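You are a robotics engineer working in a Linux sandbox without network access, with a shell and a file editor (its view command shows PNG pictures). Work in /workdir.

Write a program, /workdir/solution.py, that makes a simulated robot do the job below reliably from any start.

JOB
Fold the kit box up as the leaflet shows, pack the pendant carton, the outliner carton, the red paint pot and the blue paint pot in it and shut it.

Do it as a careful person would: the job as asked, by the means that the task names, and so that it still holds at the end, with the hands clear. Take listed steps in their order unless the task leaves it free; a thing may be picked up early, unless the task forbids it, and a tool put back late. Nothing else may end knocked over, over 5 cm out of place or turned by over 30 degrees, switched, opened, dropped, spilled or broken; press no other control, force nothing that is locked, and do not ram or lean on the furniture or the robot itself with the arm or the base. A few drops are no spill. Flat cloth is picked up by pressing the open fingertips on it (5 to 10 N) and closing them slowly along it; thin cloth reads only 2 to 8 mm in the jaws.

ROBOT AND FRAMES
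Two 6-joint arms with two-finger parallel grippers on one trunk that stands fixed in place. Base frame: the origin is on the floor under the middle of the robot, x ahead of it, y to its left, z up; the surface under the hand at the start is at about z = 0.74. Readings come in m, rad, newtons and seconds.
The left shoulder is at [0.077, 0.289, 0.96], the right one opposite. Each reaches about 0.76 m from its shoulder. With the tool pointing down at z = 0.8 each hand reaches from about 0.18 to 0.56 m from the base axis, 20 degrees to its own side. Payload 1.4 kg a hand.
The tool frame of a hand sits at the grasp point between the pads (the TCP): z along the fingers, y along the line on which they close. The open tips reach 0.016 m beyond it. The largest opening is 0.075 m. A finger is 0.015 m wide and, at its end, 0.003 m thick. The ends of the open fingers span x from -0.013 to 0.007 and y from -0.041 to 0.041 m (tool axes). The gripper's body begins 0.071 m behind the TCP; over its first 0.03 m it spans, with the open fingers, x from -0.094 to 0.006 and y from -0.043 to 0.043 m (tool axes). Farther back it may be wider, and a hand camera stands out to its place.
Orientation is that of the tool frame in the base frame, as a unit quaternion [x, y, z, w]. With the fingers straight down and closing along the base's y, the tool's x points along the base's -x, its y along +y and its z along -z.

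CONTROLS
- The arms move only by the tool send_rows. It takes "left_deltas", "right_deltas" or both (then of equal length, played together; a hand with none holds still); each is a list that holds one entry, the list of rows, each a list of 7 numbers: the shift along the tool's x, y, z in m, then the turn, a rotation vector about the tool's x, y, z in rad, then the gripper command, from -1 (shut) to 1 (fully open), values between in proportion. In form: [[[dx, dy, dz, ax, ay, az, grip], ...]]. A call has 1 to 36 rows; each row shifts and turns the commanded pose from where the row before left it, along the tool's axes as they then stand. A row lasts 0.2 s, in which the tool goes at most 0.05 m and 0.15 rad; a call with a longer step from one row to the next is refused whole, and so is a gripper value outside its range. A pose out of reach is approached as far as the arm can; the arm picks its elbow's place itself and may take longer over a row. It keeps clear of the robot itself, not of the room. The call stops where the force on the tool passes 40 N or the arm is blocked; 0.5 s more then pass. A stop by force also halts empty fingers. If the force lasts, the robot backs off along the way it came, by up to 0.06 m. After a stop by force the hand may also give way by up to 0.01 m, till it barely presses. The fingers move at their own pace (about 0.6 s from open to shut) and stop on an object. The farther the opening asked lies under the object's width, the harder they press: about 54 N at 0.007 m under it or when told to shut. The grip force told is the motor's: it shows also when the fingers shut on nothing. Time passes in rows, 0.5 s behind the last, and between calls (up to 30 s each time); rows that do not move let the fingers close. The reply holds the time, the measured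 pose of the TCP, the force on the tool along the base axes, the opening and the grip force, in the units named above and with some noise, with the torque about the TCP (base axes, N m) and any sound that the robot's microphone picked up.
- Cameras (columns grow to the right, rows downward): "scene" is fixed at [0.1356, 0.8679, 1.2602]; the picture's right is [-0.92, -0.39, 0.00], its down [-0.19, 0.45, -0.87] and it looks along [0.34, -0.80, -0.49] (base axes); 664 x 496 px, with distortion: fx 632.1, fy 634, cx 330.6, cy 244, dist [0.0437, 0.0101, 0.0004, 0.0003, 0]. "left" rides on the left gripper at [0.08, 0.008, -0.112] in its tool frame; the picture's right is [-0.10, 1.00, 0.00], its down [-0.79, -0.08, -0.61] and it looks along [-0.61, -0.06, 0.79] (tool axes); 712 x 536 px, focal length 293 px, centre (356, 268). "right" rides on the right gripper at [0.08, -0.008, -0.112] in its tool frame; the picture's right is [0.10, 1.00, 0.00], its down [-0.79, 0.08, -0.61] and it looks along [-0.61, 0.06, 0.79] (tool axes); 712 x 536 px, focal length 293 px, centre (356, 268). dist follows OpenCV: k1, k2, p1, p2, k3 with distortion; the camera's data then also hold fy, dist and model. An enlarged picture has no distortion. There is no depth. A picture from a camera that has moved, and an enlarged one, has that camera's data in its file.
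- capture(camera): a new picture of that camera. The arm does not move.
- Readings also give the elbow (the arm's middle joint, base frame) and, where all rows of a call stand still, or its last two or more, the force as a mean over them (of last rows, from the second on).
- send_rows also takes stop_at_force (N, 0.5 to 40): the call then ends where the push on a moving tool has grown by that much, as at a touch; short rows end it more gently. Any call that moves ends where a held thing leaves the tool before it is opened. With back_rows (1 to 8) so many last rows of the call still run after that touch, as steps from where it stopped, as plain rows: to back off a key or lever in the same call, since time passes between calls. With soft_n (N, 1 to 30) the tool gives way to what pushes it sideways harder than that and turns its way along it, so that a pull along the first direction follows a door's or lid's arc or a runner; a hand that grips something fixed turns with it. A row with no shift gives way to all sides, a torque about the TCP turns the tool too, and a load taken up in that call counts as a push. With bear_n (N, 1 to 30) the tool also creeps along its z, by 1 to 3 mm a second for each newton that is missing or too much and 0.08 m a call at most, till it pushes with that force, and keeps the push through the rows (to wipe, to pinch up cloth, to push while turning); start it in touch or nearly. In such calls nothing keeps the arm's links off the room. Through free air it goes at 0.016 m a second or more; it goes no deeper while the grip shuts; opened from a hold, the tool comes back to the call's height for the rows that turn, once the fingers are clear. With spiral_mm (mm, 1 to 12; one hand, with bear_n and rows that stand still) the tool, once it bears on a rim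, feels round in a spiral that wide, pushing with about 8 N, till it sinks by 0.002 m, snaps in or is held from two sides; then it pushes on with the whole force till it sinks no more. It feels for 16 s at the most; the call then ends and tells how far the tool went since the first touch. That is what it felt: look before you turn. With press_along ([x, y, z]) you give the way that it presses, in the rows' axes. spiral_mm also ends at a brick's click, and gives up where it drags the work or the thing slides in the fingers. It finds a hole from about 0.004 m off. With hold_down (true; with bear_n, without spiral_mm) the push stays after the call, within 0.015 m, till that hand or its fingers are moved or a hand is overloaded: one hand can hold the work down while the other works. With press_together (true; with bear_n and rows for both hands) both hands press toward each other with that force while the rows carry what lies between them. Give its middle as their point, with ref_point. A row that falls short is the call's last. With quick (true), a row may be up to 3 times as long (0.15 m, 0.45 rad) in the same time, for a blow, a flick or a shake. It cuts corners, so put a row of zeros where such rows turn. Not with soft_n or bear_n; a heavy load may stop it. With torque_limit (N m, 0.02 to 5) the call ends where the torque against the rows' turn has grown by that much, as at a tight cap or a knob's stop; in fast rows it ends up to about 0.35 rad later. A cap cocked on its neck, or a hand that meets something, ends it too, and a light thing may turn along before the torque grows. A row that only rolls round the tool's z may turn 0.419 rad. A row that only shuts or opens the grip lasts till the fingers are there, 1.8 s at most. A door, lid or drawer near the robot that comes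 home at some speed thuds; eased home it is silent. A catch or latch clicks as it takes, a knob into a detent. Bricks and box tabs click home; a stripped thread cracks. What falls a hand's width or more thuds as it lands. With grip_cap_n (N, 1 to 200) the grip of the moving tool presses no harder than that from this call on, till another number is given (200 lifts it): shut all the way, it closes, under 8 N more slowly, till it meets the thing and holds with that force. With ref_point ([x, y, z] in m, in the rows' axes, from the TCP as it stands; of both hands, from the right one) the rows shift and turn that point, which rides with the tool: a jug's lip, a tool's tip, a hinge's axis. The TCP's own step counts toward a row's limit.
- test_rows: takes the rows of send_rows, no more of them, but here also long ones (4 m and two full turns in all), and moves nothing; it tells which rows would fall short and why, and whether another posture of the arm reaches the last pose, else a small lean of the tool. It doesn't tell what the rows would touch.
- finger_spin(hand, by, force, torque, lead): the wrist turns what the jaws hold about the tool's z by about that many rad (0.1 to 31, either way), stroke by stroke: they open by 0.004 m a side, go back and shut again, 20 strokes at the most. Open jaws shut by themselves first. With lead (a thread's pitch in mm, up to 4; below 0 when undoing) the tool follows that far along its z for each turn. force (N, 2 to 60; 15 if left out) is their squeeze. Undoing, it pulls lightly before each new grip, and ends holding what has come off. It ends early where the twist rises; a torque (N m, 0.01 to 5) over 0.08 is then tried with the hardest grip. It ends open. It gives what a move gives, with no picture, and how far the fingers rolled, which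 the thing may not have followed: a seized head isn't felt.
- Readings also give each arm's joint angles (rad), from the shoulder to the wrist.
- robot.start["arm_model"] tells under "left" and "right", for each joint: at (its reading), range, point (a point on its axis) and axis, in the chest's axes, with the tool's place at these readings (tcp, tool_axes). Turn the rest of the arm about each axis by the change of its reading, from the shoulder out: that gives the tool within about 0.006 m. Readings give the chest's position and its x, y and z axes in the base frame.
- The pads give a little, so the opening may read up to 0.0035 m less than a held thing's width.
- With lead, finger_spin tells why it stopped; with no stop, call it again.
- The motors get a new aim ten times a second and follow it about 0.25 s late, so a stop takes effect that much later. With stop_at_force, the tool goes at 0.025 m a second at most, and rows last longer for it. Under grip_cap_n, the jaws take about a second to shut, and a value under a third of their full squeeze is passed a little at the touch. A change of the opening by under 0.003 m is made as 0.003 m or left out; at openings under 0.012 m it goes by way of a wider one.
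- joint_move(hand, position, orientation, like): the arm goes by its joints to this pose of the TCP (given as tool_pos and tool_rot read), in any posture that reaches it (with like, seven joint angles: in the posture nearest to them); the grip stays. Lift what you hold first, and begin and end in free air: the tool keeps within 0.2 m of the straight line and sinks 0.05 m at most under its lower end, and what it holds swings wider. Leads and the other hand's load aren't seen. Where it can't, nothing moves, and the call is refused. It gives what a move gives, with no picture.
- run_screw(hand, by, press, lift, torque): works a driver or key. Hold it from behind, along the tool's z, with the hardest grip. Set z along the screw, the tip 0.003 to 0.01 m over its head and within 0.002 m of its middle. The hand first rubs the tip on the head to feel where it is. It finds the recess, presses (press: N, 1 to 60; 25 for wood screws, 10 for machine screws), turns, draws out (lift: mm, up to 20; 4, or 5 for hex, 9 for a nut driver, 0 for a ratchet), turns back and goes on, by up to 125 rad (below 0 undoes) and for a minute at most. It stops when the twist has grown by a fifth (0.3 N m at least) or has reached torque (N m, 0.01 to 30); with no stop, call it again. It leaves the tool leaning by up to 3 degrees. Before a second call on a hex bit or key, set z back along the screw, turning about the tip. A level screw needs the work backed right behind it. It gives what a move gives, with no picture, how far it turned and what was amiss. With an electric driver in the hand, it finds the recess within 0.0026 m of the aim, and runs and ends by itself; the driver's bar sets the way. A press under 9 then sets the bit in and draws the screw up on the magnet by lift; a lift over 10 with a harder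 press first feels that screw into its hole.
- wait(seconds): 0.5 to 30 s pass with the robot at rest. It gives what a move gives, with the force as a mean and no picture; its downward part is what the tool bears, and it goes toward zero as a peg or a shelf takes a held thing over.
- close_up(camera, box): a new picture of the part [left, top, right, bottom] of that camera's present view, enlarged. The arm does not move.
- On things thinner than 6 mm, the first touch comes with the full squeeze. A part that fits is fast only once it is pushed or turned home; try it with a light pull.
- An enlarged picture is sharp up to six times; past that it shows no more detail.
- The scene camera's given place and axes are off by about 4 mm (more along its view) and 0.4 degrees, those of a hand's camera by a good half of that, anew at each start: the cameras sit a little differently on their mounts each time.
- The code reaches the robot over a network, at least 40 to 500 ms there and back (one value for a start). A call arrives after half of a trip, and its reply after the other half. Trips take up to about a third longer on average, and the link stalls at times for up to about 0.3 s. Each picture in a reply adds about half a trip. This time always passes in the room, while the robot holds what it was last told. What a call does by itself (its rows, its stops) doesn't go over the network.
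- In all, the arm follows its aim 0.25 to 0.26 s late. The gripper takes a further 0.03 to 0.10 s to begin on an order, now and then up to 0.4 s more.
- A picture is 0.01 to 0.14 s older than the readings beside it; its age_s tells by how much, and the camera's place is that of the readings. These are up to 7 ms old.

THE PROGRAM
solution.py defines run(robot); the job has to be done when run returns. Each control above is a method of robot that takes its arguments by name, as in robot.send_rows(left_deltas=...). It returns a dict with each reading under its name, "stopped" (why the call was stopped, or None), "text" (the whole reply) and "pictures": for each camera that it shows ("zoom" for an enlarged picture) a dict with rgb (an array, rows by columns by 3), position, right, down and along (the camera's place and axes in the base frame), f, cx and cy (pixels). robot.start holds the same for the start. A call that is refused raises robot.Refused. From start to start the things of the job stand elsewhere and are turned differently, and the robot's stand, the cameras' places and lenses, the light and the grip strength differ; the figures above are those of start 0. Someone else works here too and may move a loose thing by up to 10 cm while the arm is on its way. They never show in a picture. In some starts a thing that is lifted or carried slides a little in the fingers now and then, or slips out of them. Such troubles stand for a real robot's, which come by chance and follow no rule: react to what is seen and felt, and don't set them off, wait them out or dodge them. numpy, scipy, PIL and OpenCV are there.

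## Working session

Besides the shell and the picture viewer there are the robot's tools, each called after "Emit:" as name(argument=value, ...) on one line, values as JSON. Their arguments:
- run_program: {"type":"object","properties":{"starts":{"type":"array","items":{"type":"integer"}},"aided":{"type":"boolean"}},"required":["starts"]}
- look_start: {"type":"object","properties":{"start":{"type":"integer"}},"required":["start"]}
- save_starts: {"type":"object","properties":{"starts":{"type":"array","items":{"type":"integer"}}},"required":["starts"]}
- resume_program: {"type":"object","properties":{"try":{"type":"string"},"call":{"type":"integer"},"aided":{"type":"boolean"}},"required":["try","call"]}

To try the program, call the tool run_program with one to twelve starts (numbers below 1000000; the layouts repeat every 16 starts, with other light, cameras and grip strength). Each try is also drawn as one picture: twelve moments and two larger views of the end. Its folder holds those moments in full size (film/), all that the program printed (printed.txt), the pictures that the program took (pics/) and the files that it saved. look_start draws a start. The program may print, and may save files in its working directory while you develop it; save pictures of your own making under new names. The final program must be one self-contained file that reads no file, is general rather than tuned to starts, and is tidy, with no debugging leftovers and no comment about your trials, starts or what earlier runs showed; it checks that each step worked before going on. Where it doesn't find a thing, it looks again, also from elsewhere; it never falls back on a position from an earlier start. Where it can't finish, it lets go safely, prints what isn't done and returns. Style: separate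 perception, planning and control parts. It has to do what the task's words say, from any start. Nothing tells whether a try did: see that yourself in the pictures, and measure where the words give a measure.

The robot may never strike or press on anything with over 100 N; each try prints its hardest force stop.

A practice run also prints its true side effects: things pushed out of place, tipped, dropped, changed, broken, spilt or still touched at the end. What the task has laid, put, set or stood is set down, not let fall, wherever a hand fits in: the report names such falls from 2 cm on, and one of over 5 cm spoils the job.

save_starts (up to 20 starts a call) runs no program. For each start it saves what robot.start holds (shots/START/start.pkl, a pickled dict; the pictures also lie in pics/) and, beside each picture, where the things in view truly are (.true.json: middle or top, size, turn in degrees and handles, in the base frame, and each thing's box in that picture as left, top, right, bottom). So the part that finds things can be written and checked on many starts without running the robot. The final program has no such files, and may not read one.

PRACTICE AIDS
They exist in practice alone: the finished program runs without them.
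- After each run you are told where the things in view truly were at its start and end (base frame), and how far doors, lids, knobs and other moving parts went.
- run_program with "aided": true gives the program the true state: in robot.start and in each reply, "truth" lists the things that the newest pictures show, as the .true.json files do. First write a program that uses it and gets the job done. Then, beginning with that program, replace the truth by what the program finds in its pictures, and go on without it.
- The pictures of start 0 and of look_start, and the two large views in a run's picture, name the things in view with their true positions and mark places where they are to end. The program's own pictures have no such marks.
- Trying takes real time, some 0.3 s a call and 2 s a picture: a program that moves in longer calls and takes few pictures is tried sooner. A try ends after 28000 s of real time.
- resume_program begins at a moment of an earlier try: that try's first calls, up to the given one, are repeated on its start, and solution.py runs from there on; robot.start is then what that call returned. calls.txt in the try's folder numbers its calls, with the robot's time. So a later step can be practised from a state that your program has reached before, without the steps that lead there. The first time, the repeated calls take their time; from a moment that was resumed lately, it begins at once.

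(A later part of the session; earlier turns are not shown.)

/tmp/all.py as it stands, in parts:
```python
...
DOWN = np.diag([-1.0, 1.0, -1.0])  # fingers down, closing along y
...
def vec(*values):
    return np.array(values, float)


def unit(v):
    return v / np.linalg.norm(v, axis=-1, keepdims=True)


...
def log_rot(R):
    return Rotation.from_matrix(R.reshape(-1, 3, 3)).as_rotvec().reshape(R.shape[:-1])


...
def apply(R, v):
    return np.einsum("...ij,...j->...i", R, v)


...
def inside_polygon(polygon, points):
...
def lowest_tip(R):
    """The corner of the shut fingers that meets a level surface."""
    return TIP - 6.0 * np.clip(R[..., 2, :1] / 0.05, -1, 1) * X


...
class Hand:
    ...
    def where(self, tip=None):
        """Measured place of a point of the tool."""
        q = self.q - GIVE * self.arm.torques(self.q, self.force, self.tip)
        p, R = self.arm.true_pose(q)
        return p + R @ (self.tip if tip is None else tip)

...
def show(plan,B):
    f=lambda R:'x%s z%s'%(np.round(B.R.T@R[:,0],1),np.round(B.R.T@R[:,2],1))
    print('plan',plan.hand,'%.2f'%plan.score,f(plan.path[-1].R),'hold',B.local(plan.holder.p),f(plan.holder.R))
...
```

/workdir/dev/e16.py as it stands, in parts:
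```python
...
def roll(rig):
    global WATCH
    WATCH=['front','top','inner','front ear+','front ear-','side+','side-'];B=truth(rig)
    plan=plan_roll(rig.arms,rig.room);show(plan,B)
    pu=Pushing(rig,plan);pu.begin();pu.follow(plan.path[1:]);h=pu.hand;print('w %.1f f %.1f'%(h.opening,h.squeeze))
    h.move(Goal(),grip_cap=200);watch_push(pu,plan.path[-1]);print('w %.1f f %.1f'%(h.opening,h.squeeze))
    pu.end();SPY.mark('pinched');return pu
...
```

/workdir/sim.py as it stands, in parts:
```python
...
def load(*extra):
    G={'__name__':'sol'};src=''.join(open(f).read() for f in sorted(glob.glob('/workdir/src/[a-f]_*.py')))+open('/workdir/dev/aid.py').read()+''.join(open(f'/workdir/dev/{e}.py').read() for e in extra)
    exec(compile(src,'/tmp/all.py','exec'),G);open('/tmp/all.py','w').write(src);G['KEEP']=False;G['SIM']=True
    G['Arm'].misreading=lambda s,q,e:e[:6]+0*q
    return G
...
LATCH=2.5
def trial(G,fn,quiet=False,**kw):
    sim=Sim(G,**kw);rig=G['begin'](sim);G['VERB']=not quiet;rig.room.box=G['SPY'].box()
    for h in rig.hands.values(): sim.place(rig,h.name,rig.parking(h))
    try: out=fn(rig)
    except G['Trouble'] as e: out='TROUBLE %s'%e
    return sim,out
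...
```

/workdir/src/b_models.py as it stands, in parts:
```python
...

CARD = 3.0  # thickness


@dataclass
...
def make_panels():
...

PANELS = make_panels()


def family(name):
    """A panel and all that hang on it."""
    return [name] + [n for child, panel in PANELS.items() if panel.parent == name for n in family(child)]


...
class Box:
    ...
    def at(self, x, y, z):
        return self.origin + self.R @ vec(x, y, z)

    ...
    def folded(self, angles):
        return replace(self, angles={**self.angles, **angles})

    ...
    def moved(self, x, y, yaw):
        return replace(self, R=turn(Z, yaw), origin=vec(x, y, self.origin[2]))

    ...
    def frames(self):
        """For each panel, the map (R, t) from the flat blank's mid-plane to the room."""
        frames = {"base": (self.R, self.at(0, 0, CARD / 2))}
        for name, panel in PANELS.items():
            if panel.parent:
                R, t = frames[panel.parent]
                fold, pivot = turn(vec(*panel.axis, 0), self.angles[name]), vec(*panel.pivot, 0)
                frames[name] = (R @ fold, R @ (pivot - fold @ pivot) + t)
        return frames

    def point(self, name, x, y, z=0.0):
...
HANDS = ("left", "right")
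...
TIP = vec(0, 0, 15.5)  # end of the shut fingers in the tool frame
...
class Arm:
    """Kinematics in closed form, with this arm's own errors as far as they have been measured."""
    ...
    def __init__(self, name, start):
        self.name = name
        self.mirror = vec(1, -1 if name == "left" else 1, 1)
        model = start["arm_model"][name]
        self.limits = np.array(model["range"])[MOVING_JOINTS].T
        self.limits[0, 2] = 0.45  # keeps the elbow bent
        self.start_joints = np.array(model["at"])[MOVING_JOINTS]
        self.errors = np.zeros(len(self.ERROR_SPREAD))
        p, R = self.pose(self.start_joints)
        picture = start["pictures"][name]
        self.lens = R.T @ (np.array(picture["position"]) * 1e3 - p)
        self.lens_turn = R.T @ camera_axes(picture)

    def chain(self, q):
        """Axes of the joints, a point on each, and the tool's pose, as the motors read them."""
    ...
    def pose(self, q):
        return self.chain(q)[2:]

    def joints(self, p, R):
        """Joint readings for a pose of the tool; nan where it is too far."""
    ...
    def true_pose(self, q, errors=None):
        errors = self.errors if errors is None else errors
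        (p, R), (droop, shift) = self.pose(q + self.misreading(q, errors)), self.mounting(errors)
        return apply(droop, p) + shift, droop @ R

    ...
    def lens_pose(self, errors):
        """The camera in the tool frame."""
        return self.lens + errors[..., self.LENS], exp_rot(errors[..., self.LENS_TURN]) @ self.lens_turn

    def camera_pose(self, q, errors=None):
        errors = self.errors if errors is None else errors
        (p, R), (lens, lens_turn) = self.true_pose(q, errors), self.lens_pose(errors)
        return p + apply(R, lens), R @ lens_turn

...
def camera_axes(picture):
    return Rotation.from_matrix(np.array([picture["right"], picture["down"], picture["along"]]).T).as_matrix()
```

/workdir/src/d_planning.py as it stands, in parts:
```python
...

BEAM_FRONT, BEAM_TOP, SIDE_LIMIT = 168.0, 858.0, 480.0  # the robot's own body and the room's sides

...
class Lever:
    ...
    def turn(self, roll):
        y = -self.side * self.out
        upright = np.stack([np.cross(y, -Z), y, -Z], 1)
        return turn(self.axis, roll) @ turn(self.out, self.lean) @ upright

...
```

View /tmp/m.png

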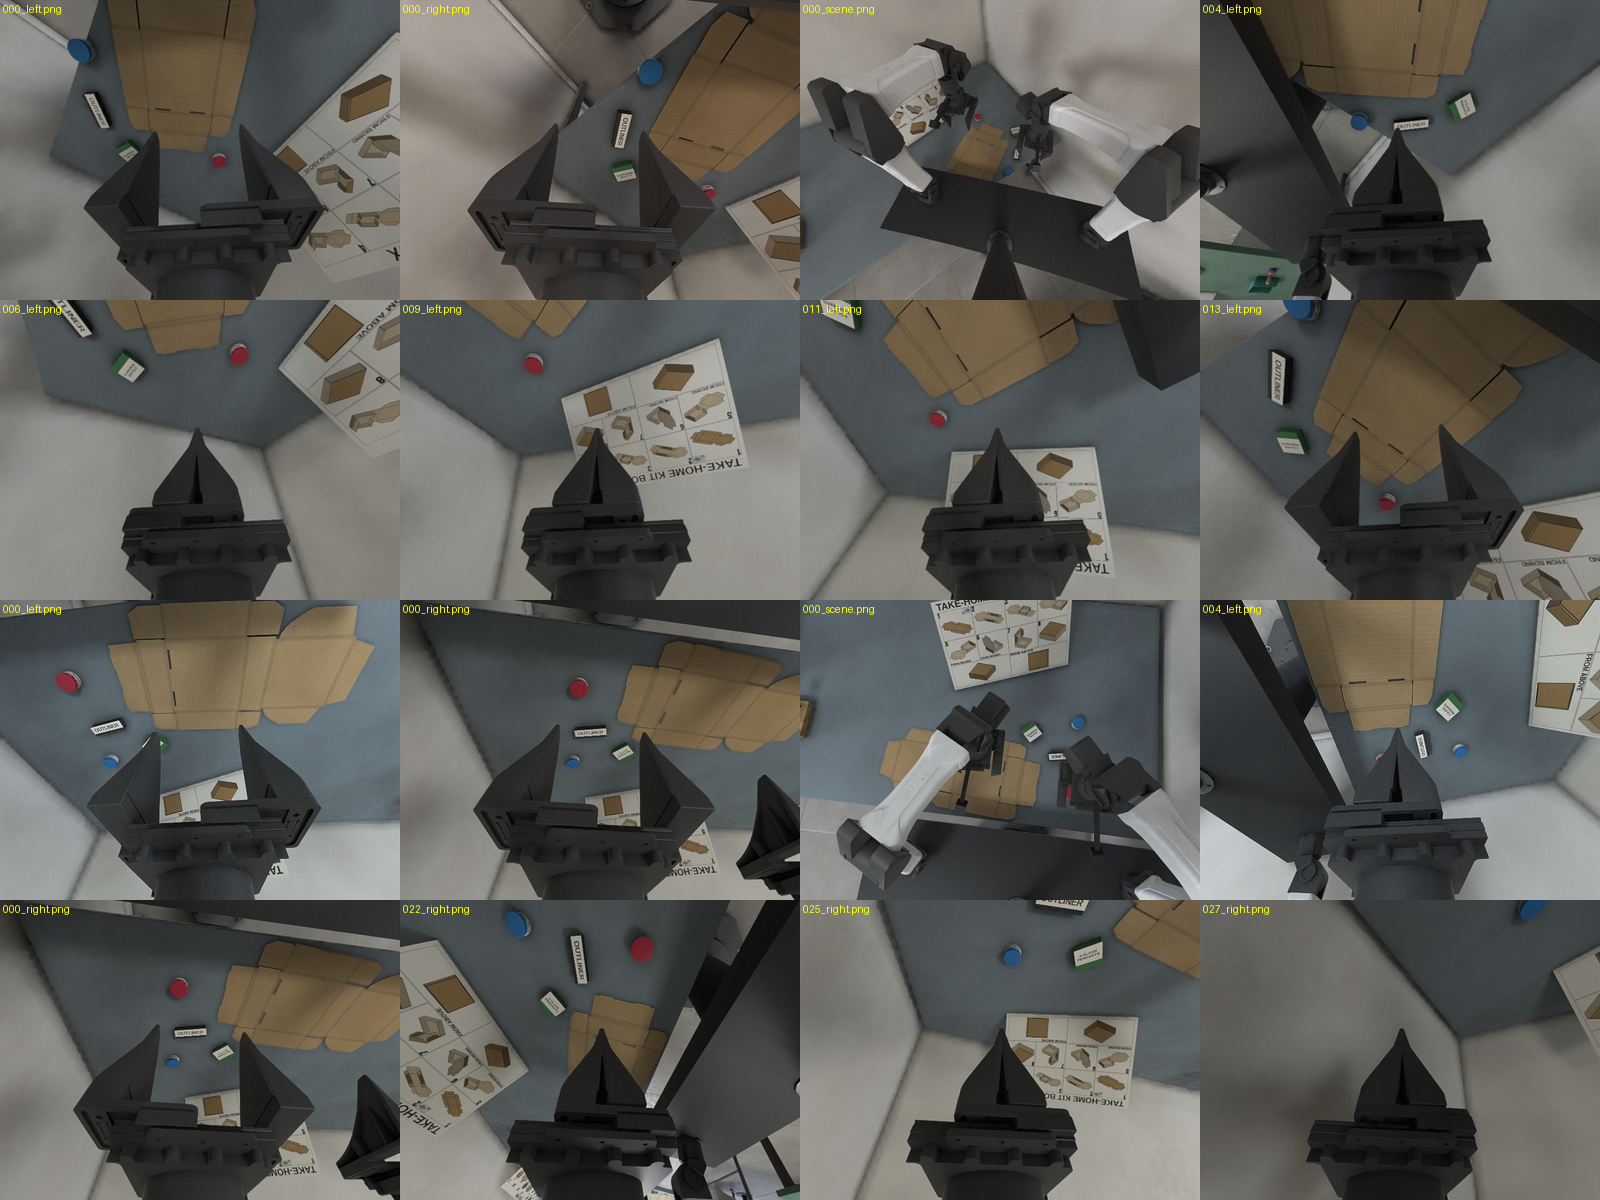

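```bash
cd /workdir && cat > src/c_perception.py <<'E'
# ======================================================================================
# Perception
# ======================================================================================

BEAM_FRONT, BEAM_TOP = 168.0, 858.0  # the beam that carries the arms
COARSE = 4  # pixels to one pixel of a coarse picture


def block_points(xs, ys, zs):
    return np.array(list(itertools.product(xs, ys, zs)), float)


def hand_hulls(opening):
    """Sets of points in the tool frame whose hulls cover what the camera sees of its own hand."""
    def section(side, height, back, thickness):
        return block_points((6, back), (side * opening / 2, side * (opening / 2 + thickness)), (TIP[2] - height,))

    sections = (0, -7, 3), (25, -28, 6), (48, -52, 15), (74, -88, 25)
    wide = opening / 2 + 24
    return ([np.vstack([section(side, *a), section(side, *b)]) for side in (1, -1) for a, b in zip(sections, sections[1:])]
            + [block_points((-94, 6), (-wide, wide), (-57, -70)), block_points((-94, 6), (-45, 45), (-70, -92)),
               block_points((-75, -8), (-34, 34), (-90, -150))])


@dataclass
class Camera:
    eye: np.ndarray
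    axes: np.ndarray
    focal: float
    centre: np.ndarray

    def local(self, points):
        return (points - self.eye) @ self.axes

    def project(self, points):
        local = self.local(points)
        return local[..., :2] / np.maximum(local[..., 2:], 12.0) * self.focal + self.centre

    def onto_level(self, pixels, z):
        rays = np.column_stack([(pixels - self.centre) / self.focal, np.ones(len(pixels))]) @ self.axes.T
        return self.eye + rays * (z - self.eye[2]) / np.minimum(rays[:, 2:], -1e-3)

    def canvas(self, shrink=1):
        return np.zeros((round(2 * self.centre[1] / shrink), round(2 * self.centre[0] / shrink)), np.uint8)

    def cover(self, hulls, shrink=1):
        """Mask of the pixels that the hulls of sets of points cover."""
        mask = self.canvas(shrink)
        for points in hulls:
            if self.local(points)[:, 2].max() > 20:
                cv2.fillConvexPoly(mask, cv2.convexHull(np.int32(self.project(points) / shrink)), 1)
        return mask


def look_up(image, pixels, outside=0.0):
    """The image's values at pixels (an array of rows of them)."""
    return cv2.remap(image, np.float32(pixels), None, cv2.INTER_LINEAR, borderValue=(outside,) * 3)


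def brownness(rgb):
    red, green, blue = np.moveaxis(rgb, -1, 0)
    return np.minimum(red - blue, 1.9 * (green - blue)) / (red + blue + 12)


class View:
    """A picture of a hand's camera, and what its colours tell."""

    def __init__(self, arm, q, opening, picture, obstacles=()):
        self.arm, self.q, self.opening = arm, q, opening
        camera = self.camera()
        p, R = arm.true_pose(q)
        own = [p + hull @ R.T for hull in hand_hulls(opening)]
        beam = block_points(np.linspace(-100, BEAM_FRONT - 8, 4), np.linspace(-430, 430, 12), (775, BEAM_TOP))
        self.free = np.float32(1 - cv2.dilate(camera.cover([*own, beam, *obstacles]), np.ones((17, 17), np.uint8)))
        grey = np.median(picture["rgb"][-70:-10, 300:410].reshape(-1, 3), 0)  # the hand's body has no colour
        body = picture["rgb"][-70:-10, 300:410].reshape(-1, 3).mean(0)
        self.rgb = cv2.GaussianBlur(np.float32(picture["rgb"] * (body.mean() / body)), (0, 0), 0.7)
        self.brown = brownness(cv2.GaussianBlur(self.rgb, (0, 0), 1.5))
        self.card = np.clip((self.brown - 0.15) / 0.07, -1, 1) * self.free
        red = self.rgb[..., 0]
        filled = cv2.morphologyEx(red, cv2.MORPH_CLOSE, np.ones((13, 13), np.uint8))
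        self.flutes = cv2.GaussianBlur(np.maximum((filled - red) / (filled + 10) - 0.12, 0), (0, 0), 1.2) * self.free

    def camera(self, errors=None):
        return Camera(*self.arm.camera_pose(self.q, errors), self.arm.focal, self.arm.centre)


# --- The box's edges as a camera sees them ---------------------------------------------

class Rims:
    """Points along the outlines of all panels, in the flat blank."""

    STEP = 4.0

    def __init__(self):
        rows = []
        for index, panel in enumerate(PANELS.values()):
            corners = np.array(panel.outline, float)
            for a, b in zip(corners, np.roll(corners, -1, 0)):
                count, along = max(int(np.linalg.norm(b - a) / self.STEP), 1), unit(b - a)
                rows += [(*a + (b - a) * k / count, along[1], -along[0], index, k > 0) for k in range(count)]
        rows = np.array(rows)
        self.points, self.outward, self.panel, self.straight = rows[:, :2], rows[:, 2:4], np.int32(rows[:, 4]), rows[:, 5] > 0
        beyond = self.points + self.outward
        cut = ~np.any([inside_polygon(panel.outline, beyond) for panel in PANELS.values()], 0)
        self.fluted = cut & self.straight & (np.abs(self.outward[:, 0]) > 0.8)  # these cuts show the dark flutes
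        self.starts = np.flatnonzero(np.diff(self.panel)) + 1
        self.low, self.high = (np.array([end(panel.outline, 0) for panel in PANELS.values()]) for end in (np.min, np.max))
        self.hangs_on = np.array([[name in family(crease) for crease in CREASES] for name in PANELS])[self.panel]

    def of(self, names):
        return self.hangs_on[:, [CREASES.index(name) for name in names]].any(1)


RIMS = Rims()


class Outline:
    """The rims of a box in a camera's picture."""

    def __init__(self, box, camera):
        self.box, self.camera = box, camera
        self.turns, self.shifts = (np.array(each) for each in zip(*box.frames().values()))
        R = self.turns[RIMS.panel]
        self.middle = apply(R[..., :2], RIMS.points) + self.shifts[RIMS.panel]
        self.outward, self.normal = apply(R[..., :2], RIMS.outward), R[..., 2]
        self.toward = unit(camera.eye - self.middle)
        self.facing = (self.toward * self.outward).sum(1)

    def mask(self, shrink):
        mask = self.camera.canvas(shrink)
        for face in (CARD / 2, -CARD / 2):
            pixels = np.clip(self.camera.project(self.middle + face * self.normal), -9e3, 9e3)
            for polygon in np.split(np.int32(((pixels + 0.5) / shrink - 0.5) * 16), RIMS.starts):
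                cv2.fillPoly(mask, [polygon], 1, shift=4)
        return mask

    def marks(self, points, chosen):
        """For chosen points: index, place, pixel, outward normal in the picture, pixels a mm along the rim."""
        index = np.flatnonzero(chosen & (self.camera.local(points)[:, 2] > 40))
        points, project = points[index], self.camera.project
        pixels = project(points)
        along = project(points + np.cross(self.normal[index], self.outward[index])) - pixels
        normals = unit(along[:, ::-1] * (1, -1) + 1e-9)
        normals *= np.sign(((pixels - project(self.middle[index] - 3 * self.outward[index])) * normals).sum(1))[:, None]
        return index, points, pixels, normals, along

    def borders(self):
        """Marks on the rims that border on the background."""
        side = -np.sign((self.toward * self.normal).sum(1) * self.facing)
        marks = self.marks(self.middle + CARD / 2 * side[:, None] * self.normal, RIMS.straight)
        beyond = (marks[2][:, None] + vec(4, 8)[:, None] * marks[3][:, None] - 0.5) / 2
        clear = look_up(np.float32(self.mask(2)), beyond, 1.0).max(1) < 0.5
        return [each[clear] for each in marks]

    def flutes(self):
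        """Marks on the fluted cuts that show."""
        marks = self.marks(self.middle, RIMS.fluted & (self.facing > 0.3))
        point = (marks[1][None] + 0.6 * self.outward[marks[0]] - self.shifts[:, None]) @ self.turns
        eye = (self.camera.eye - self.shifts)[:, None] @ self.turns
        crossed = point[..., 2] * eye[..., 2] < 0
        hit = (point + (eye - point) * (point[..., 2] / np.where(crossed, point[..., 2] - eye[..., 2], 1))[..., None])[..., :2]
        blocked = crossed & (hit > RIMS.low[:, None] - 1).all(-1) & (hit < RIMS.high[:, None] + 1).all(-1)
        blocked[RIMS.panel[marks[0]], np.arange(len(marks[0]))] = False
        return [each[~blocked.any(0)] for each in marks]


def sweep_across(image, pixels, normals, along, offsets):
    """The image's values across rims, each averaged over a flute's period along its rim."""
    across = pixels[:, None] + offsets[:, None] * normals[:, None]
    return np.mean([look_up(image, across + step * along[:, None]) for step in (-2.8, -0.9, 0.9, 2.8)], 0)


def strongest(strength, offsets, radius):
    """For each row, the offset of the peak and its height. Near peaks are preferred."""
    rows = np.arange(len(strength))[:, None]
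    peak = np.argmax(strength * np.exp(-0.5 * (offsets / radius) ** 2), 1)[:, None]
    near = np.clip(peak + np.arange(-3, 4), 0, len(offsets) - 1)
    weights = np.maximum(strength[rows, near] - 0.5 * strength[rows, peak], 0) + 1e-9
    return (offsets[near] * weights).sum(1) / weights.sum(1), strength[rows, peak][:, 0]


def find_borders(view, marks, radius):
    """How far along their normals the card ends; nan where it doesn't."""
    offsets = np.arange(-radius - 3, radius + 3.1, 0.5)
    brown = brownness(sweep_across(view.rgb, *marks[2:], offsets))
    free = sweep_across(view.free, *marks[2:], offsets) > 0.99
    fall = (brown[:, :-6] - brown[:, 6:]) * ((brown[:, :-6] > 0.14) & (brown[:, 6:] < 0.17) & free[:, :-6] & free[:, 6:])
    offset, strength = strongest(fall, offsets[3:-3], radius)
    return np.where(strength > 0.1, offset, np.nan)


def find_flutes(view, marks, radius):
    offsets = np.arange(-radius, radius + 0.1, 0.5)
    offset, strength = strongest(sweep_across(view.flutes, *marks[2:], offsets), offsets, radius)
    return np.where(strength > 0.05, offset, np.nan)


def in_sight(free, marks):
    if not len(marks[0]):
        return marks
    seen = look_up(free, marks[2][:, None] * free.shape[1] / 712 + vec(-1, 1)[:, None] * marks[3][:, None]).min(1) > 0.99
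    return [each[seen] for each in marks]


def agreement(view, box, camera):
    """How well a box explains a picture, roughly in mm^2."""
    outline = Outline(box, camera)
    if not hasattr(view, "coarse"):
        view.coarse = cv2.resize(view.card, None, fx=1 / COARSE, fy=1 / COARSE, interpolation=cv2.INTER_AREA)
        view.near_flutes = cv2.dilate(cv2.GaussianBlur(view.flutes, (0, 0), 1.5), np.ones((5, 5), np.uint8))
    pixel = COARSE * np.linalg.norm(camera.eye - box.origin) / camera.focal
    marks = in_sight(view.free, outline.flutes())
    dark = look_up(view.near_flutes, marks[2][None])[0] if len(marks[0]) else np.zeros(0)
    return (outline.mask(COARSE) * view.coarse).sum() * pixel ** 2 + 30 * np.clip((dark - 0.04) / 0.04, -1, 1).sum()


def find_fingertips(view, camera):
    """Pairs of a point of the tool and its pixel, for those fingertips that stand out against card."""
    p, R = view.arm.true_pose(view.q)
    found = []
    for side in (1, -1) if view.opening > 30 else ():
        point = FINGER_CORNER * (1, side, 1) + side * view.opening / 2 * Y
        corner = np.int32(camera.project(p + R @ point)) - 22
        window = view.rgb[corner[1]:corner[1] + 44, corner[0]:corner[0] + 44]
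        brown = cv2.resize(brownness(window), None, fx=4, fy=4)
        finger = brown < 0.5 * np.median(brown[:16])
        rows, columns = np.nonzero(finger)
        if brown[:16].min() > 0.2 and len(rows) > 500 and cv2.connectedComponents(np.uint8(finger))[0] == 2:
            end = rows < rows.min() + 12
            if np.ptp(columns[end]) < 50 and brown[:-40, [0, -1]].min() > 0.15:
                found.append((point, corner + (vec(columns[end].mean(), rows.min()) + 0.5) / 4 - 0.5))
    return found


FINGER_CORNER = vec(6.0, 1.5, 15.5)


class Tracker:
    """Kalman filter over the box's place, the angles of its creases and the errors of both arms."""

    PLACE, ANGLES = np.arange(3), 3 + np.arange(len(CREASES))
    ERRORS = {name: 3 + len(CREASES) + i * len(Arm.ERROR_SPREAD) + np.arange(len(Arm.ERROR_SPREAD)) for i, name in enumerate(HANDS)}

    def __init__(self, arms):
        self.arms = arms
        spread = np.r_[np.ones(3), np.full(len(CREASES), 0.2), Arm.ERROR_SPREAD, Arm.ERROR_SPREAD]
        self.state, self.covariance = np.zeros(len(spread)), np.diag(spread ** 2)
        for name, arm in arms.items():  # the readings are about right in front of each shoulder
            place = vec(350, -300, 850) * arm.mirror
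            q = arm.joints(place, DOWN)
            slopes = np.zeros((3, len(spread)))
            slopes[:, self.ERRORS[name]] = self.camera_slopes(lambda errors: arm.true_pose(q, errors), arm.errors)[:3]
            self.adopt(*self.solve(self.state, slopes, place - 3 * Z - arm.true_pose(q)[0], 1 / vec(3, 3, 8) ** 2))

    def adopt(self, state, covariance):
        self.state, self.covariance = state, covariance
        for name, arm in self.arms.items():
            arm.errors = state[self.ERRORS[name]]

    def box(self, state=None):
        state = self.state if state is None else state
        return Box(turn(Z, state[2]), vec(*state[:2], TABLE), dict(zip(["base"] + CREASES, [0.0, *state[self.ANGLES]])))

    def reset(self, index, values, spread):
        state, covariance = self.state.copy(), self.covariance.copy()
        covariance[index], covariance[:, index] = 0, 0
        state[index], covariance[index, index] = values, np.square(spread)
        self.adopt(state, covariance)

    def forget_posture(self, hand):
        self.reset(self.ERRORS[hand][Arm.LOCAL], 0, Arm.ERROR_SPREAD[Arm.LOCAL])

    def expect(self, box, shift=8.0, swivel=3.0):
        """The box has been handled, and should now be like this."""
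        angles = np.array([box.angles[name] for name in CREASES])
        self.reset(self.PLACE, (*box.origin[:2], box.yaw), (shift, shift, swivel))
        self.reset(self.ANGLES, angles, np.interp(angles, (4, 20), (0.4, 3.0)))

    @staticmethod
    def camera_slopes(pose, errors):
        """How a pose shifts and turns with each of the arm's errors."""
        p, R = pose(errors + np.vstack([np.zeros(len(errors)), np.diag(Arm.ERROR_SPREAD * 1e-3)]))
        return (np.column_stack([p[1:] - p[0], log_rot(R[1:] @ R[0].T)]) / (Arm.ERROR_SPREAD[:, None] * 1e-3)).T

    def solve(self, state, slopes, misses, weights):
        """The state and its covariance after measurements that miss their values at this state."""
        inverse = np.linalg.inv(self.covariance)
        covariance = np.linalg.inv(inverse + slopes.T @ (slopes * weights[:, None]))
        return state + covariance @ (slopes.T @ (weights * misses) + inverse @ (self.state - state)), covariance

    def slopes(self, outline, marks, hand, camera_slopes):
        """How the marks move along their normals with each part of the state, and how far they may be off."""
        index, points, _, normals, _ = marks
        camera, box = outline.camera, outline.box
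        local = camera.local(points)
        scale = camera.focal / local[:, 2]
        pull = np.column_stack([normals, -(normals * local[:, :2]).sum(1) / local[:, 2]]) * scale[:, None] @ camera.axes.T
        moment = np.cross(points, pull)
        pivots, axes = box.hinges()
        slopes = np.zeros((len(index), len(self.state)))
        slopes[:, :2] = pull[:, :2]
        slopes[:, 2] = np.radians(moment[:, 2] - np.cross(box.origin, pull)[:, 2])
        slopes[:, self.ANGLES] = np.radians(moment @ axes.T - pull @ np.cross(axes, pivots).T) * RIMS.hangs_on[index]
        slopes[:, self.ERRORS[hand]] = -np.column_stack([pull, moment - np.cross(camera.eye, pull)]) @ camera_slopes
        return slopes, 0.8 + 0.7 * scale

    def fit(self, view, state, radii, ignored=()):
        """Fits the state to a picture, searching ever closer. Also gives the marks and whether each was met."""
        hand, covariance = view.arm.name, self.covariance
        for radius in radii:
            errors = state[self.ERRORS[hand]]
            outline = Outline(self.box(state), view.camera(errors))
            camera_slopes = self.camera_slopes(lambda e: view.arm.camera_pose(view.q, e), errors)
            parts = []
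            for marks, find, doubt in ((outline.borders(), find_borders, 1.0), (outline.flutes(), find_flutes, 2.5)):
                marks = in_sight(view.free, [each[~RIMS.of(ignored)[marks[0]]] for each in marks])
                if len(marks[0]) and (find is find_borders or radius <= 8):
                    slopes, noise = self.slopes(outline, marks, hand, camera_slopes)
                    parts.append((marks[0], slopes, doubt * noise, find(view, marks, radius), np.full(len(noise), find is find_borders)))
            if not parts:
                return state, covariance, np.zeros(0, int), np.zeros(0, bool), np.zeros(0, bool)
            index, slopes, noise, misses, border = (np.concatenate(each) for each in zip(*parts))
            found, misses, better = ~np.isnan(misses), np.nan_to_num(misses), state
            for width in (1.0, 0.5, 0.25, 0.25):
                left = misses - slopes @ (better - state)
                weights = found / (1 + (left / (width * radius + 0.5)) ** 2) ** 2 / (noise * max(radius / 4, 1)) ** 2
                better, covariance = self.solve(state, slopes, misses, weights)
            state = better
        return state, covariance, index, found & (np.abs(left) < noise), border

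    def see_fingertips(self, view):
        """Tells where the camera sits on the hand."""
        arm = view.arm
        for point, pixel in find_fingertips(view, view.camera()):
            def project(errors):
                return Camera(*arm.lens_pose(errors), arm.focal, arm.centre).project(point)

            slopes = np.zeros((2, len(self.state)))
            slopes[:, self.ERRORS[arm.name]] = np.array([project(arm.errors + step) - project(arm.errors)
                                                         for step in np.diag(Arm.ERROR_SPREAD * 1e-3)]).T / (Arm.ERROR_SPREAD * 1e-3)
            miss = pixel - project(arm.errors)
            if miss @ np.linalg.solve(slopes @ self.covariance @ slopes.T + np.eye(2), miss) < 20:
                self.adopt(*self.solve(self.state, slopes, miss, np.ones(2)))

    def scan(self, view, state, loose):
        """The angles, out of those that the loose creases may have, that explain the picture best."""
        box, camera = self.box(state), view.camera(state[self.ERRORS[view.arm.name]])
        options = [dict(zip(loose, angles)) for angles in itertools.product(*loose.values())]
        return max(options, key=lambda angles: agreement(view, box.folded(angles), camera)
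                   - 0.3 * sum(abs(angle - box.angles[name]) for name, angle in angles.items()))

    def see(self, view, loose=(), radius=24):
        """Takes a picture in, if the box can be fitted to it. loose is a list of groups of creases,
        each with the angles that it may have."""
        self.forget_posture(view.arm.name)
        self.see_fingertips(view)
        before, names = (self.state, self.covariance), [name for group in loose for name in group]
        state = self.fit(view, self.state, [r for r in (45, 32, 24, 16, 10, 6) if r <= radius], names)[0]
        for group in loose:
            for name, angle in self.scan(view, state, group).items():
                state[3 + CREASES.index(name)] = angle
                self.reset(np.array([3 + CREASES.index(name)]), angle, 8.0)
        state, covariance, index, met, border = self.fit(view, state, (8, 5, 4, 3), ())
        self.quality = met[border].sum(), border.sum(), [(met[RIMS.of([n])[index]].sum(), RIMS.of([n])[index].sum()) for n in names]
        good = met[border].sum() >= max(30, 0.6 * border.sum())
        self.adopt(*((state, covariance) if good else before))
        return good


# --- Maps of the table -----------------------------------------------------------------

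CELL = 5.0
MAP_LOW, MAP_HIGH = vec(-100, -800), vec(1000, 800)
MAP_GRID = np.stack(np.meshgrid(*(np.arange(low, high, CELL) for low, high in zip(MAP_LOW, MAP_HIGH)), indexing="ij"), -1)


def level_map(views, z, image_of):
    """The mean of what the views show at each cell of a level plane, and its weight."""
    points = np.dstack([MAP_GRID, np.full(MAP_GRID.shape[:2], z)])
    total, weight = 0.0, 0.0
    for view in views:
        camera = view.camera()
        pixels, depth = camera.project(points), camera.local(points)[..., 2]
        seen = (look_up(view.free, pixels) > 0.99) * (depth > 40) * (400 / np.linalg.norm(points - camera.eye, axis=-1)) ** 3
        total, weight = total + seen * look_up(image_of(view), pixels), weight + seen
    return total / (weight + 1e-6), weight


def place_pattern(maps, points, yaws):
    """Where a pattern of points (x, y, number of the map) finds most in the maps. Gives x, y, yaw and the mean."""
    reach = int(np.linalg.norm(points[:, :2], axis=1).max() / CELL) + 2
    best = (-np.inf,)
    for yaw in yaws:
        cells, total = np.int32(np.round(points[:, :2] @ turn(Z, yaw)[:2, :2].T / CELL)) + reach, 0.0
        for number, image in maps.items():
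            pattern = np.zeros((2 * reach + 1,) * 2, np.float32)
            np.add.at(pattern, tuple(cells[points[:, 2] == number].T), 1 / len(points))
            total = total + cv2.filter2D(np.float32(image), -1, pattern, borderType=cv2.BORDER_CONSTANT)
        best = max(best, (total.max(), *MAP_GRID.reshape(-1, 2)[total.argmax()], yaw))
    return (*best[1:], best[0])


def locate_box(views, box):
    """Searches the whole table for a box that is folded like this one."""
    points = []
    for name, (R, t) in box.moved(0, 0, 0).frames().items():
        grid = block_points(np.arange(-128, 130, 8), np.arange(-192, 332, 8), (0,))
        points.append(grid[inside_polygon(PANELS[name].outline, grid)] @ R.T + t)
    points = np.vstack(points)
    points[:, 2] = np.round((points[:, 2] - TABLE) / 25)
    maps = {level: level_map(views, TABLE + 25 * level, lambda view: view.card)[0] for level in set(points[:, 2])}
    *place, share = place_pattern(maps, points, np.arange(-180, 180, 4))
    return box.moved(*place) if share > 0.25 else None
E
python3 - <<'E'
s=open('/workdir/src/c_perception.py').read()
s=s.replace('''        grey = np.median(picture["rgb"][-70:-10, 300:410].reshape(-1, 3), 0)  # the hand's body has no colour
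        body = picture["rgb"][-70:-10, 300:410].reshape(-1, 3).mean(0)
''','''        body = picture["rgb"][-110:-10, 290:420].mean((0, 1))  # the hand's body has no colour
''')
open('/workdir/src/c_perception.py','w').write(s)
s=open('/workdir/src/b_models.py').read()
s=s.replace('''CARD = 3.0  # thickness
''','''CARD = 3.0  # thickness
TABLE = 740.0  # the arms' errors are reckoned so that the table is at this height
''')
s=s.replace('''PANELS = make_panels()
''','''PANELS = make_panels()
CREASES = list(PANELS)[1:]
''')
s=s.replace('''        for name, panel in PANELS.items():
            if panel.parent:
                R, t = frames[panel.parent]
                fold, pivot = turn(vec(*panel.axis, 0), self.angles[name]), vec(*panel.pivot, 0)
                frames[name] = (R @ fold, R @ (pivot - fold @ pivot) + t)
        return frames
''','''        for name, fold, pivot in zip(CREASES, turn(AXES, [self.angles[name] for name in CREASES]), PIVOTS):
            R, t = frames[PANELS[name].parent]
            frames[name] = (R @ fold, R @ (pivot - fold @ pivot) + t)
        return frames

    def hinges(self):
        """A point of each crease, and the direction of each."""
        R, t = (np.array(each)[1:] for each in zip(*self.frames().values()))
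        return apply(R, PIVOTS) + t, apply(R, AXES)
''')
s=s.replace('''CREASES = list(PANELS)[1:]
''','''CREASES = list(PANELS)[1:]
PIVOTS, AXES = (np.array([vec(*getattr(PANELS[name], key), 0) for name in CREASES]) for key in ("pivot", "axis"))
''')
s=s.replace('''        self.lens_turn = R.T @ camera_axes(picture)
''','''        self.lens_turn = R.T @ camera_axes(picture)
        self.focal, self.centre = picture["f"], vec(picture["cx"], picture["cy"])
''')
open('/workdir/src/b_models.py','w').write(s)
s=open('/workdir/src/d_planning.py').read()
s=s.replace("BEAM_FRONT, BEAM_TOP, SIDE_LIMIT = 168.0, 858.0, 480.0  # the robot's own body and the room's sides","SIDE_LIMIT = 480.0")
open('/workdir/src/d_planning.py','w').write(s)
E
cat > t/p1.py <<'E'
from s1 import *
import glob
def views(run,tags=None):
    D=pickle.load(open(glob.glob(f'/workdir/runs/{run}')[0]+'/data.pkl','rb'));As={h:Arm(h,D['start']) for h in HANDS};T=Tracker(As);V=[]
    for s in D['shots']:
        if s['cam']=='scene' or tags and s.get('tag','cal') not in tags: continue
        pic=dict(s['pic']);pic['rgb']=cv2.imdecode(pic['rgb'],1);w=s['w'] if 'w' in s else s['reply'][s['cam']+'_opening']*1e3 if 'reply' in s else 0
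        v=View(As[s['cam']],s['q'][s['cam']],w,pic);v.s=s;V.append(v)
    return D,T,V
def overlay(v,T,state=None):
    im=np.clip(v.rgb*(.6+.4*v.free[...,None])*130/np.percentile(v.rgb,70),0,255).astype(np.uint8)[...,::-1].copy();o=Outline(T.box(state),v.camera())
    for m,c in((o.borders(),(0,255,0)),(o.flutes(),(255,0,255))):
        for p in in_sight(v.free,m)[2]: cv2.circle(im,tuple(np.int32(p*16)),16,c,-1,cv2.LINE_AA,4)
    return im
def sheet(ims,cols,w):
    ims=[cv2.resize(i,(w,w*i.shape[0]//i.shape[1]),interpolation=cv2.INTER_AREA) for i in ims];ims+=[ims[0]*0]*(-len(ims)%cols);cv2.imwrite('/tmp/m.png',np.vstack([np.hstack(ims[i:i+cols]) for i in range(0,len(ims),cols)]))
def calibrate(run,verb=True):
    D,T,V=views(run);t=time.time();B=locate_box([v for v in V if v.s.get('tag')=='survey'] or V[:10],T.box());kb=[x for s in D['shots'] for x in s['truth'] if x['name']=='kit box'][0]
    T.expect(B,15,4);out=[];t1=time.time()
    for v in V:
        ok=T.see(v,radius=45);out.append('%s%d/%d%s'%('' if ok else '!',*T.quality[:2],'f'*len(find_fingertips(v,v.camera()))))
    tr=vec(kb['centre'][0]*1e3,kb['centre'][1]*1e3,kb['yaw'])
    if verb: print(run,vec(*B.origin[:2],B.yaw)-tr,T.state[:3]-tr,*out,'%.1f %.1f'%(t1-t,time.time()-t1))
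    return D,T,V
if __name__=='__main__':
    for s in(0,1,3,4,6,8,10,11,14,15):
        D,T,V=calibrate(f'044_start{s}');print('     ',*[(np.degrees(a.errors[:6]),a.errors[12:15],a.errors[16:19]) for a in T.arms.values()])
E
cd t && python3 p1.py | sed 's/array//g'
```

```text
Traceback (most recent call last):
  File "/workdir/t/p1.py", line 27, in <module>
    D,T,V=calibrate(f'044_start{s}');print('     ',*[(np.degrees(a.errors[:6]),a.errors[12:15],a.errors[16:19]) for a in T.arms.values()])
          ~~~~~~~~~^^^^^^^^^^^^^^^^^
  File "/workdir/t/p1.py", line 18, in calibrate
    D,T,V=views(run);t=time.time();B=locate_box([v for v in V if v.s.get('tag')=='survey'] or V[:10],T.box());kb=[x for s in D['shots'] for x in s['truth'] if x['name']=='kit box'][0]
          ~~~~~^^^^^
  File "/workdir/t/p1.py", line 4, in views
    D=pickle.load(open(glob.glob(f'/workdir/runs/{run}')[0]+'/data.pkl','rb'));As={h:Arm(h,D['start']) for h in HANDS};T=Tracker(As);V=[]
                                                                                                                         ~~~~~~~^^^^
  File "/tmp/all.py", line 618, in __init__
    slopes[:, self.ERRORS[name]] = self.camera_slopes(lambda errors: arm.true_pose(q, errors), arm.errors)[:3]
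                                   ~~~~~~~~~~~~~~~~~~^^^^^^^^^^^^^^^^^^^^^^^^^^^^^^^^^^^^^^^^^^^^^^^^^^^^^
  File "/tmp/all.py", line 648, in camera_slopes
    p, R = pose(errors + np.vstack([np.zeros(len(errors)), np.diag(Arm.ERROR_SPREAD * 1e-3)]))
           ~~~~^^^^^^^^^^^^^^^^^^^^^^^^^^^^^^^^^^^^^^^^^^^^^^^^^^^^^^^^^^^^^^^^^^^^^^^^^^^^^^^
  File "/tmp/all.py", line 618, in <lambda>
    slopes[:, self.ERRORS[name]] = self.camera_slopes(lambda errors: arm.true_pose(q, errors), arm.errors)[:3]
                                                                     ~~~~~~~~~~~~~^^^^^^^^^^^
  File "/tmp/all.py", line 329, in true_pose
    (p, R), (droop, shift) = self.pose(q + self.misreading(q, errors)), self.mounting(errors)
                                           ~~~~~~~~~~~~~~~^^^^^^^^^^^
  File "/workdir/sim.py", line 6, in <lambda>
    G['Arm'].misreading=lambda s,q,e:e[:6]+0*q
                                     ~~~~~^~~~
ValueError: operands could not be broadcast together with shapes (6,22) (6,) 
```

```bash
cd /workdir && python3 - <<'E'
s=open('sim.py').read()
s=s.replace("    G['Arm'].misreading=lambda s,q,e:e[:6]+0*q\n","")
s=s.replace("def trial(G,fn,quiet=False,**kw):\n","def trial(G,fn,quiet=False,**kw):\n    G['Arm'].misreading=lambda s,q,e:e[...,:6]+0*q;G['GIVE'][:]=0,0,0,12e-6,12e-6,0\n")
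open('sim.py','w').write(s)
E
cd t && python3 p1.py | sed 's/array//g'
```

```text
044_start0 [0. 6. 1.] [ 1.4  0.9 -0.2] 154/156 151/151 128/129 172/176 172/179f 186/191ff 150/154ff 190/193 139/140 !0/0 !0/0 249/261f 184/195f 209/212f 0.4 0.8
      (([-0. , -0.4,  0.1, -1.3, -0.5,  4.4]), ([-5.4,  3.9, -2.4]), ([1.3, 4. , 1.5])) (([ 0.2,  0.3, -0.1,  1.2,  1.3, -4.6]), ([5. , 7.4, 1.6]), ([0.2, 1.1, 6.7]))
044_start1 [-4. -3.  1.] [ 0.5 -0.7 -0.3] 182/184 160/161 79/80 147/148 231/236f 172/174f 162/165f 198/201 159/160 55/56 114/114 197/205 210/224f 170/183f 0.4 0.9
      (([-0.4,  0.4,  0.3, -1.2, -1.9,  2.4]), ([-3.4,  2.6, -0.2]), ([-0.2,  0.2,  2.1])) (([-0.4,  0.4,  0.6, -1.6, -1.4, -2. ]), ([-2.9,  2.2,  0.3]), ([0.6, 0. , 4. ]))
044_start3 [14.  4.  1.] [ 1.4 -1.  -0.5] 178/180 181/186 150/152 205/208 220/226f 170/172ff 168/172f 170/171 162/162 !3/3 49/49 150/157f 221/228 0.5 0.9
      (([-0.2, -0.6,  0.3,  2.5, -0. , -0.6]), ([12.2, -3.9, -5.5]), ([ 2.3, -1. ,  0.3])) (([-0. ,  0.1,  0.4,  2. ,  0.3,  1.4]), ([ 9.2,  2.7, -6.3]), ([-0.5, -1.3,  1.6]))
044_start4 [-7.  0.  0.] [0.1 0.5 0.5] 145/149 77/77 97/99 182/183 215/220ff 129/131f 149/152f 160/160 68/69 !0/0 !0/0 217/225f 141/147f 163/171 0.4 0.8
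      (([ 0.1, -0.7, -0.3, -1. ,  0.1,  0.7]), ([-6.9,  0.4, -3. ]), ([ 1. ,  3.1, -1.6])) (([ 0.2,  0.3, -0.5, -2.9,  0.7,  0.1]), ([-15.6,   1.2,  -2.9]), ([ 1.1, -1. ,  1.2]))
044_start6 [ 6.  3. -2.] [0.  0.8 0. ] 200/202 147/147 79/82 165/165 224/228f 161/167ff 204/209f 187/188 131/132 !15/15 71/71 146/154ff 242/248 124/133f 0.4 0.9
      (([-0. ,  0.5,  0.6,  2.3, -0.2,  0.9]), ([14.2, -0.5,  0.3]), ([ 3.4,  3.5, -0.4])) (([ 0.2, -0.4,  0.5,  2.2,  0.2,  0.5]), ([ 9.6,  1.2, -7.8]), ([1.7, 1.8, 0.6]))
044_start8 [-6.  3.  4.] [-0.3 -1.1  0. ] 189/190 147/148 65/66 122/124 174/182 229/235 151/157f 211/223 145/146 !19/21 110/111 211/216f 163/168 205/218 0.4 0.9
      (([-0.1,  0.1, -0. , -2.9, -0.5, -0.8]), ([-12. ,  -0.1,  -3.8]), ([-2.6, -0.3,  1.8])) (([ 0.1,  0.8, -0.2,  1.7,  0.8, -0.9]), ([6.4, 3.2, 1.1]), ([0.1, 2.8, 1.4]))
044_start10 [6. 4. 1.] [-0.8 -0.8 -0.5] 116/117 79/81 60/60 139/142 154/157f 143/147f 180/186ff 87/88 79/79 !0/0 !0/0 53/56f 124/129f 48/54f 0.5 0.7
      (([-0.1, -0. , -0.2,  0.6, -1.9, -0.5]), ([ 2.9,  5.6, -0.7]), ([ 0.8, -0. ,  0.1])) (([ 0.2, -0.4,  0.1,  1.2,  1.1,  2.1]), ([ 3.7,  0.1, -6.5]), ([ 0.5, -0.3,  0.7]))
044_start11 [-20.  -5.   1.] [-2.1  0.2  0.3] 136/138 124/125 127/129 205/207 162/164f 152/156f 216/221f 121/122 119/120 !0/0 !0/0 266/273 0.4 0.7
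      (([ 0.2, -0.4, -0.2, -3.8,  0.8,  0.7]), ([-18.1,  -1. ,   0.6]), ([ 2. , -0.9,  3.7])) (([ 0.1, -0. ,  0.1, -5. , -0.7,  4.7]), ([-19.7,  -5.9,  -4.2]), ([ 1.4,  1.9, -1. ]))
044_start14 [ 2. -3. -3.] [ 2.1 -0.7 -0.1] 166/169 143/143 127/129 167/171 165/171ff 154/160f 146/157ff 205/207 112/112 !0/0 !0/0 242/254f 153/158 214/217f 0.4 0.8
      (([ 0.5,  0.2,  0.2,  1.5,  2.3, -4.8]), ([ 5.5, -7.5, -3.7]), ([0.6, 1.7, 1.9])) (([0.2, 0.4, 0.2, 1.5, 1.3, 2.1]), ([9.3, 0.7, 1.5]), ([2.3, 0.4, 1.1]))
044_start15 [-6. -2.  3.] [ 3.  -0.1  0.3] 177/179 227/229 132/133 179/180 165/172 187/191ff 235/245 243/250 !29/30 83/94 244/252ff 203/214f 0.4 0.8
      (([-0.5,  0.1, -0.3, -0.7,  0. , -0.2]), ([-6.4, -4.2, -5.6]), ([-2.6,  2.1,  1.5])) (([-0.7,  0.5,  0. , -0.4, -1.7,  4.6]), ([-0. , -3.4,  1.4]), ([-0.2,  3.1,  2.2]))
```

```bash
cd /workdir/t && cat > p2.py <<'E'
from p1 import *
import copy
sf=Tracker.see_fingertips
for run in('043_start2','043_start18','043_start25'):
    Tracker.see_fingertips=lambda s,v:None
    D,T,V=calibrate(run,False);L0={h:a.errors[16:22].copy() for h,a in T.arms.items()}
    for h,a in T.arms.items():
        cam=Camera(*a.lens_pose(a.errors),a.focal,a.centre);Ms={}
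        for v in V:
            if v.arm is a:
                for p,px in find_fingertips(v,v.camera()): Ms.setdefault((int(np.sign(p[1])),round(v.opening/5)*5),[]).append(px-cam.project(p))
        print(run,h,L0[h][:3],np.sqrt(np.diag(T.covariance)[T.ERRORS[h]][16:19]),{k:(np.mean(m,0),np.std(m,0).round(1).max(),len(m)) for k,m in sorted(Ms.items())})
    Tracker.see_fingertips=sf
    D,T,V=calibrate(run,False)
    for h,a in T.arms.items():
        zs=[]
        for v in V:
            if v.arm is a and v.s.get('tag')=='2':
                T.see(v);p,R=a.true_pose(v.q);zs.append((round((p+R@lowest_tip(R))[2]-743,1),round(R[2,0],2),round(R[2,1],2)))
        print('   with tips',a.errors[16:19],np.array(zs).round(2).tolist())
E
python3 p2.py | sed 's/array//g;s/np.float64//g'
```

```text
043_start2 left [ 2.2 -2.1 -4.5] [0.3 0.7 0.6] {(-1, 40): (([-1.4,  3.6]), (0.8), 5), (-1, 75): (([-2.1,  3.1]), (0.3), 2), (1, 40): (([0.3, 2.9]), (1.0), 3), (1, 75): (([0.7, 2.5]), (0.0), 1)}
043_start2 right [ 2.8 -0.2 -0.8] [0.3 0.6 0.7] {(-1, 40): (([-1.9,  3.7]), (0.0), 1), (-1, 75): (([-2.2,  4.4]), (0.2), 4), (1, 40): (([2.3, 2.3]), (5.8), 6), (1, 75): (([1.6, 4.5]), (0.7), 2)}
   with tips [ 2.5 -1.5 -2.4] [[0.9, -0.18, -0.01], [1.7, -0.16, -0.04], [0.7, 0.0, -0.0], [1.3, -0.24, -0.03]]
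   with tips [ 3.3 -0.3  2.6] [[0.8, -0.17, 0.0], [1.1, -0.16, 0.03], [0.2, -0.0, -0.01], [1.2, -0.24, 0.02]]
043_start18 left [-1.7  1.1  0.8] [0.3 0.6 0.6] {(-1, 40): (([-1.5,  3.7]), (0.7), 4), (-1, 75): (([-2.1,  3.4]), (0.4), 2), (1, 40): (([0.6, 2.7]), (0.4), 4), (1, 75): (([-0.7,  8.7]), (0.0), 1)}
043_start18 right [ 0.3 -0.5  3.2] [0.3 0.6 0.7] {(-1, 40): (([-1.8,  3.3]), (0.5), 4), (-1, 75): (([-1.8,  3.1]), (0.2), 2), (1, 40): (([2.2, 2.1]), (4.7), 8), (1, 75): (([2. , 4.3]), (0.5), 2)}
   with tips [-1.2  1.3  3. ] [[1.3, -0.18, -0.01], [1.4, -0.17, -0.04], [0.8, -0.0, 0.0], [1.3, -0.24, -0.03]]
   with tips [ 0.5 -0.7  6.2] [[0.7, -0.17, 0.0], [0.8, -0.17, 0.03], [-0.0, 0.0, -0.01], [3.1, -0.24, 0.03]]
043_start25 left [-0.  -2.   1.1] [0.3 0.6 0.6] {(-1, 40): (([-2. ,  3.1]), (0.6), 4), (-1, 75): (([-2.6,  2.9]), (0.1), 2), (1, 40): (([1.1, 5.9]), (4.1), 3), (1, 75): (([1.1, 3.2]), (0.0), 1)}
043_start25 right [-0.7 -0.4 -0.8] [0.3 0.6 0.7] {(-1, 40): (([-1.1,  3.8]), (0.8), 5), (-1, 75): (([-1.4,  3.1]), (0.1), 2), (1, 40): (([2.1, 4.8]), (0.9), 7), (1, 75): (([2.9, 5. ]), (0.2), 2)}
   with tips [ 0.2 -1.3  3.2] [[0.5, -0.17, -0.01], [1.0, -0.16, -0.03], [0.0, 0.0, 0.01], [0.9, -0.4, -0.09], [0.6, -0.24, -0.03]]
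   with tips [-0.6 -1.1  2.5] [[1.3, -0.18, -0.0], [1.2, -0.17, 0.02], [0.2, -0.01, -0.0], [1.9, -0.42, 0.09], [1.0, -0.24, 0.02]]
```

```bash
cd /workdir/t && cat > p3.py <<'E'
from p1 import *
ims=[]
for run in('044_start0','044_start8','043_start2'):
    D,T,V=calibrate(run,False)
    for v in [v for v in V if v.opening>30][:12 if '043' not in run else 40:1 if '043' not in run else 2]:
        p,R=v.arm.true_pose(v.q);F=find_fingertips(v,v.camera())
        for side in(1,-1):
            c=np.int32(v.camera().project(p+R@(FINGER_CORNER*(1,side,1)+side*v.opening/2*Y)))-22;w=cv2.resize(np.uint8(np.clip(v.rgb[c[1]:c[1]+44,c[0]:c[0]+44,::-1]*1.3,0,255)),None,fx=2,fy=2)
            for pt,px in F:
                if pt[1]*side>0: cv2.circle(w,tuple(np.int32((px-c+.5)*2)),2,(0,255,0),-1)
            ims.append(w)
sheet(ims,16,88)
E
python3 p3.py
```

```text
(no output)
```

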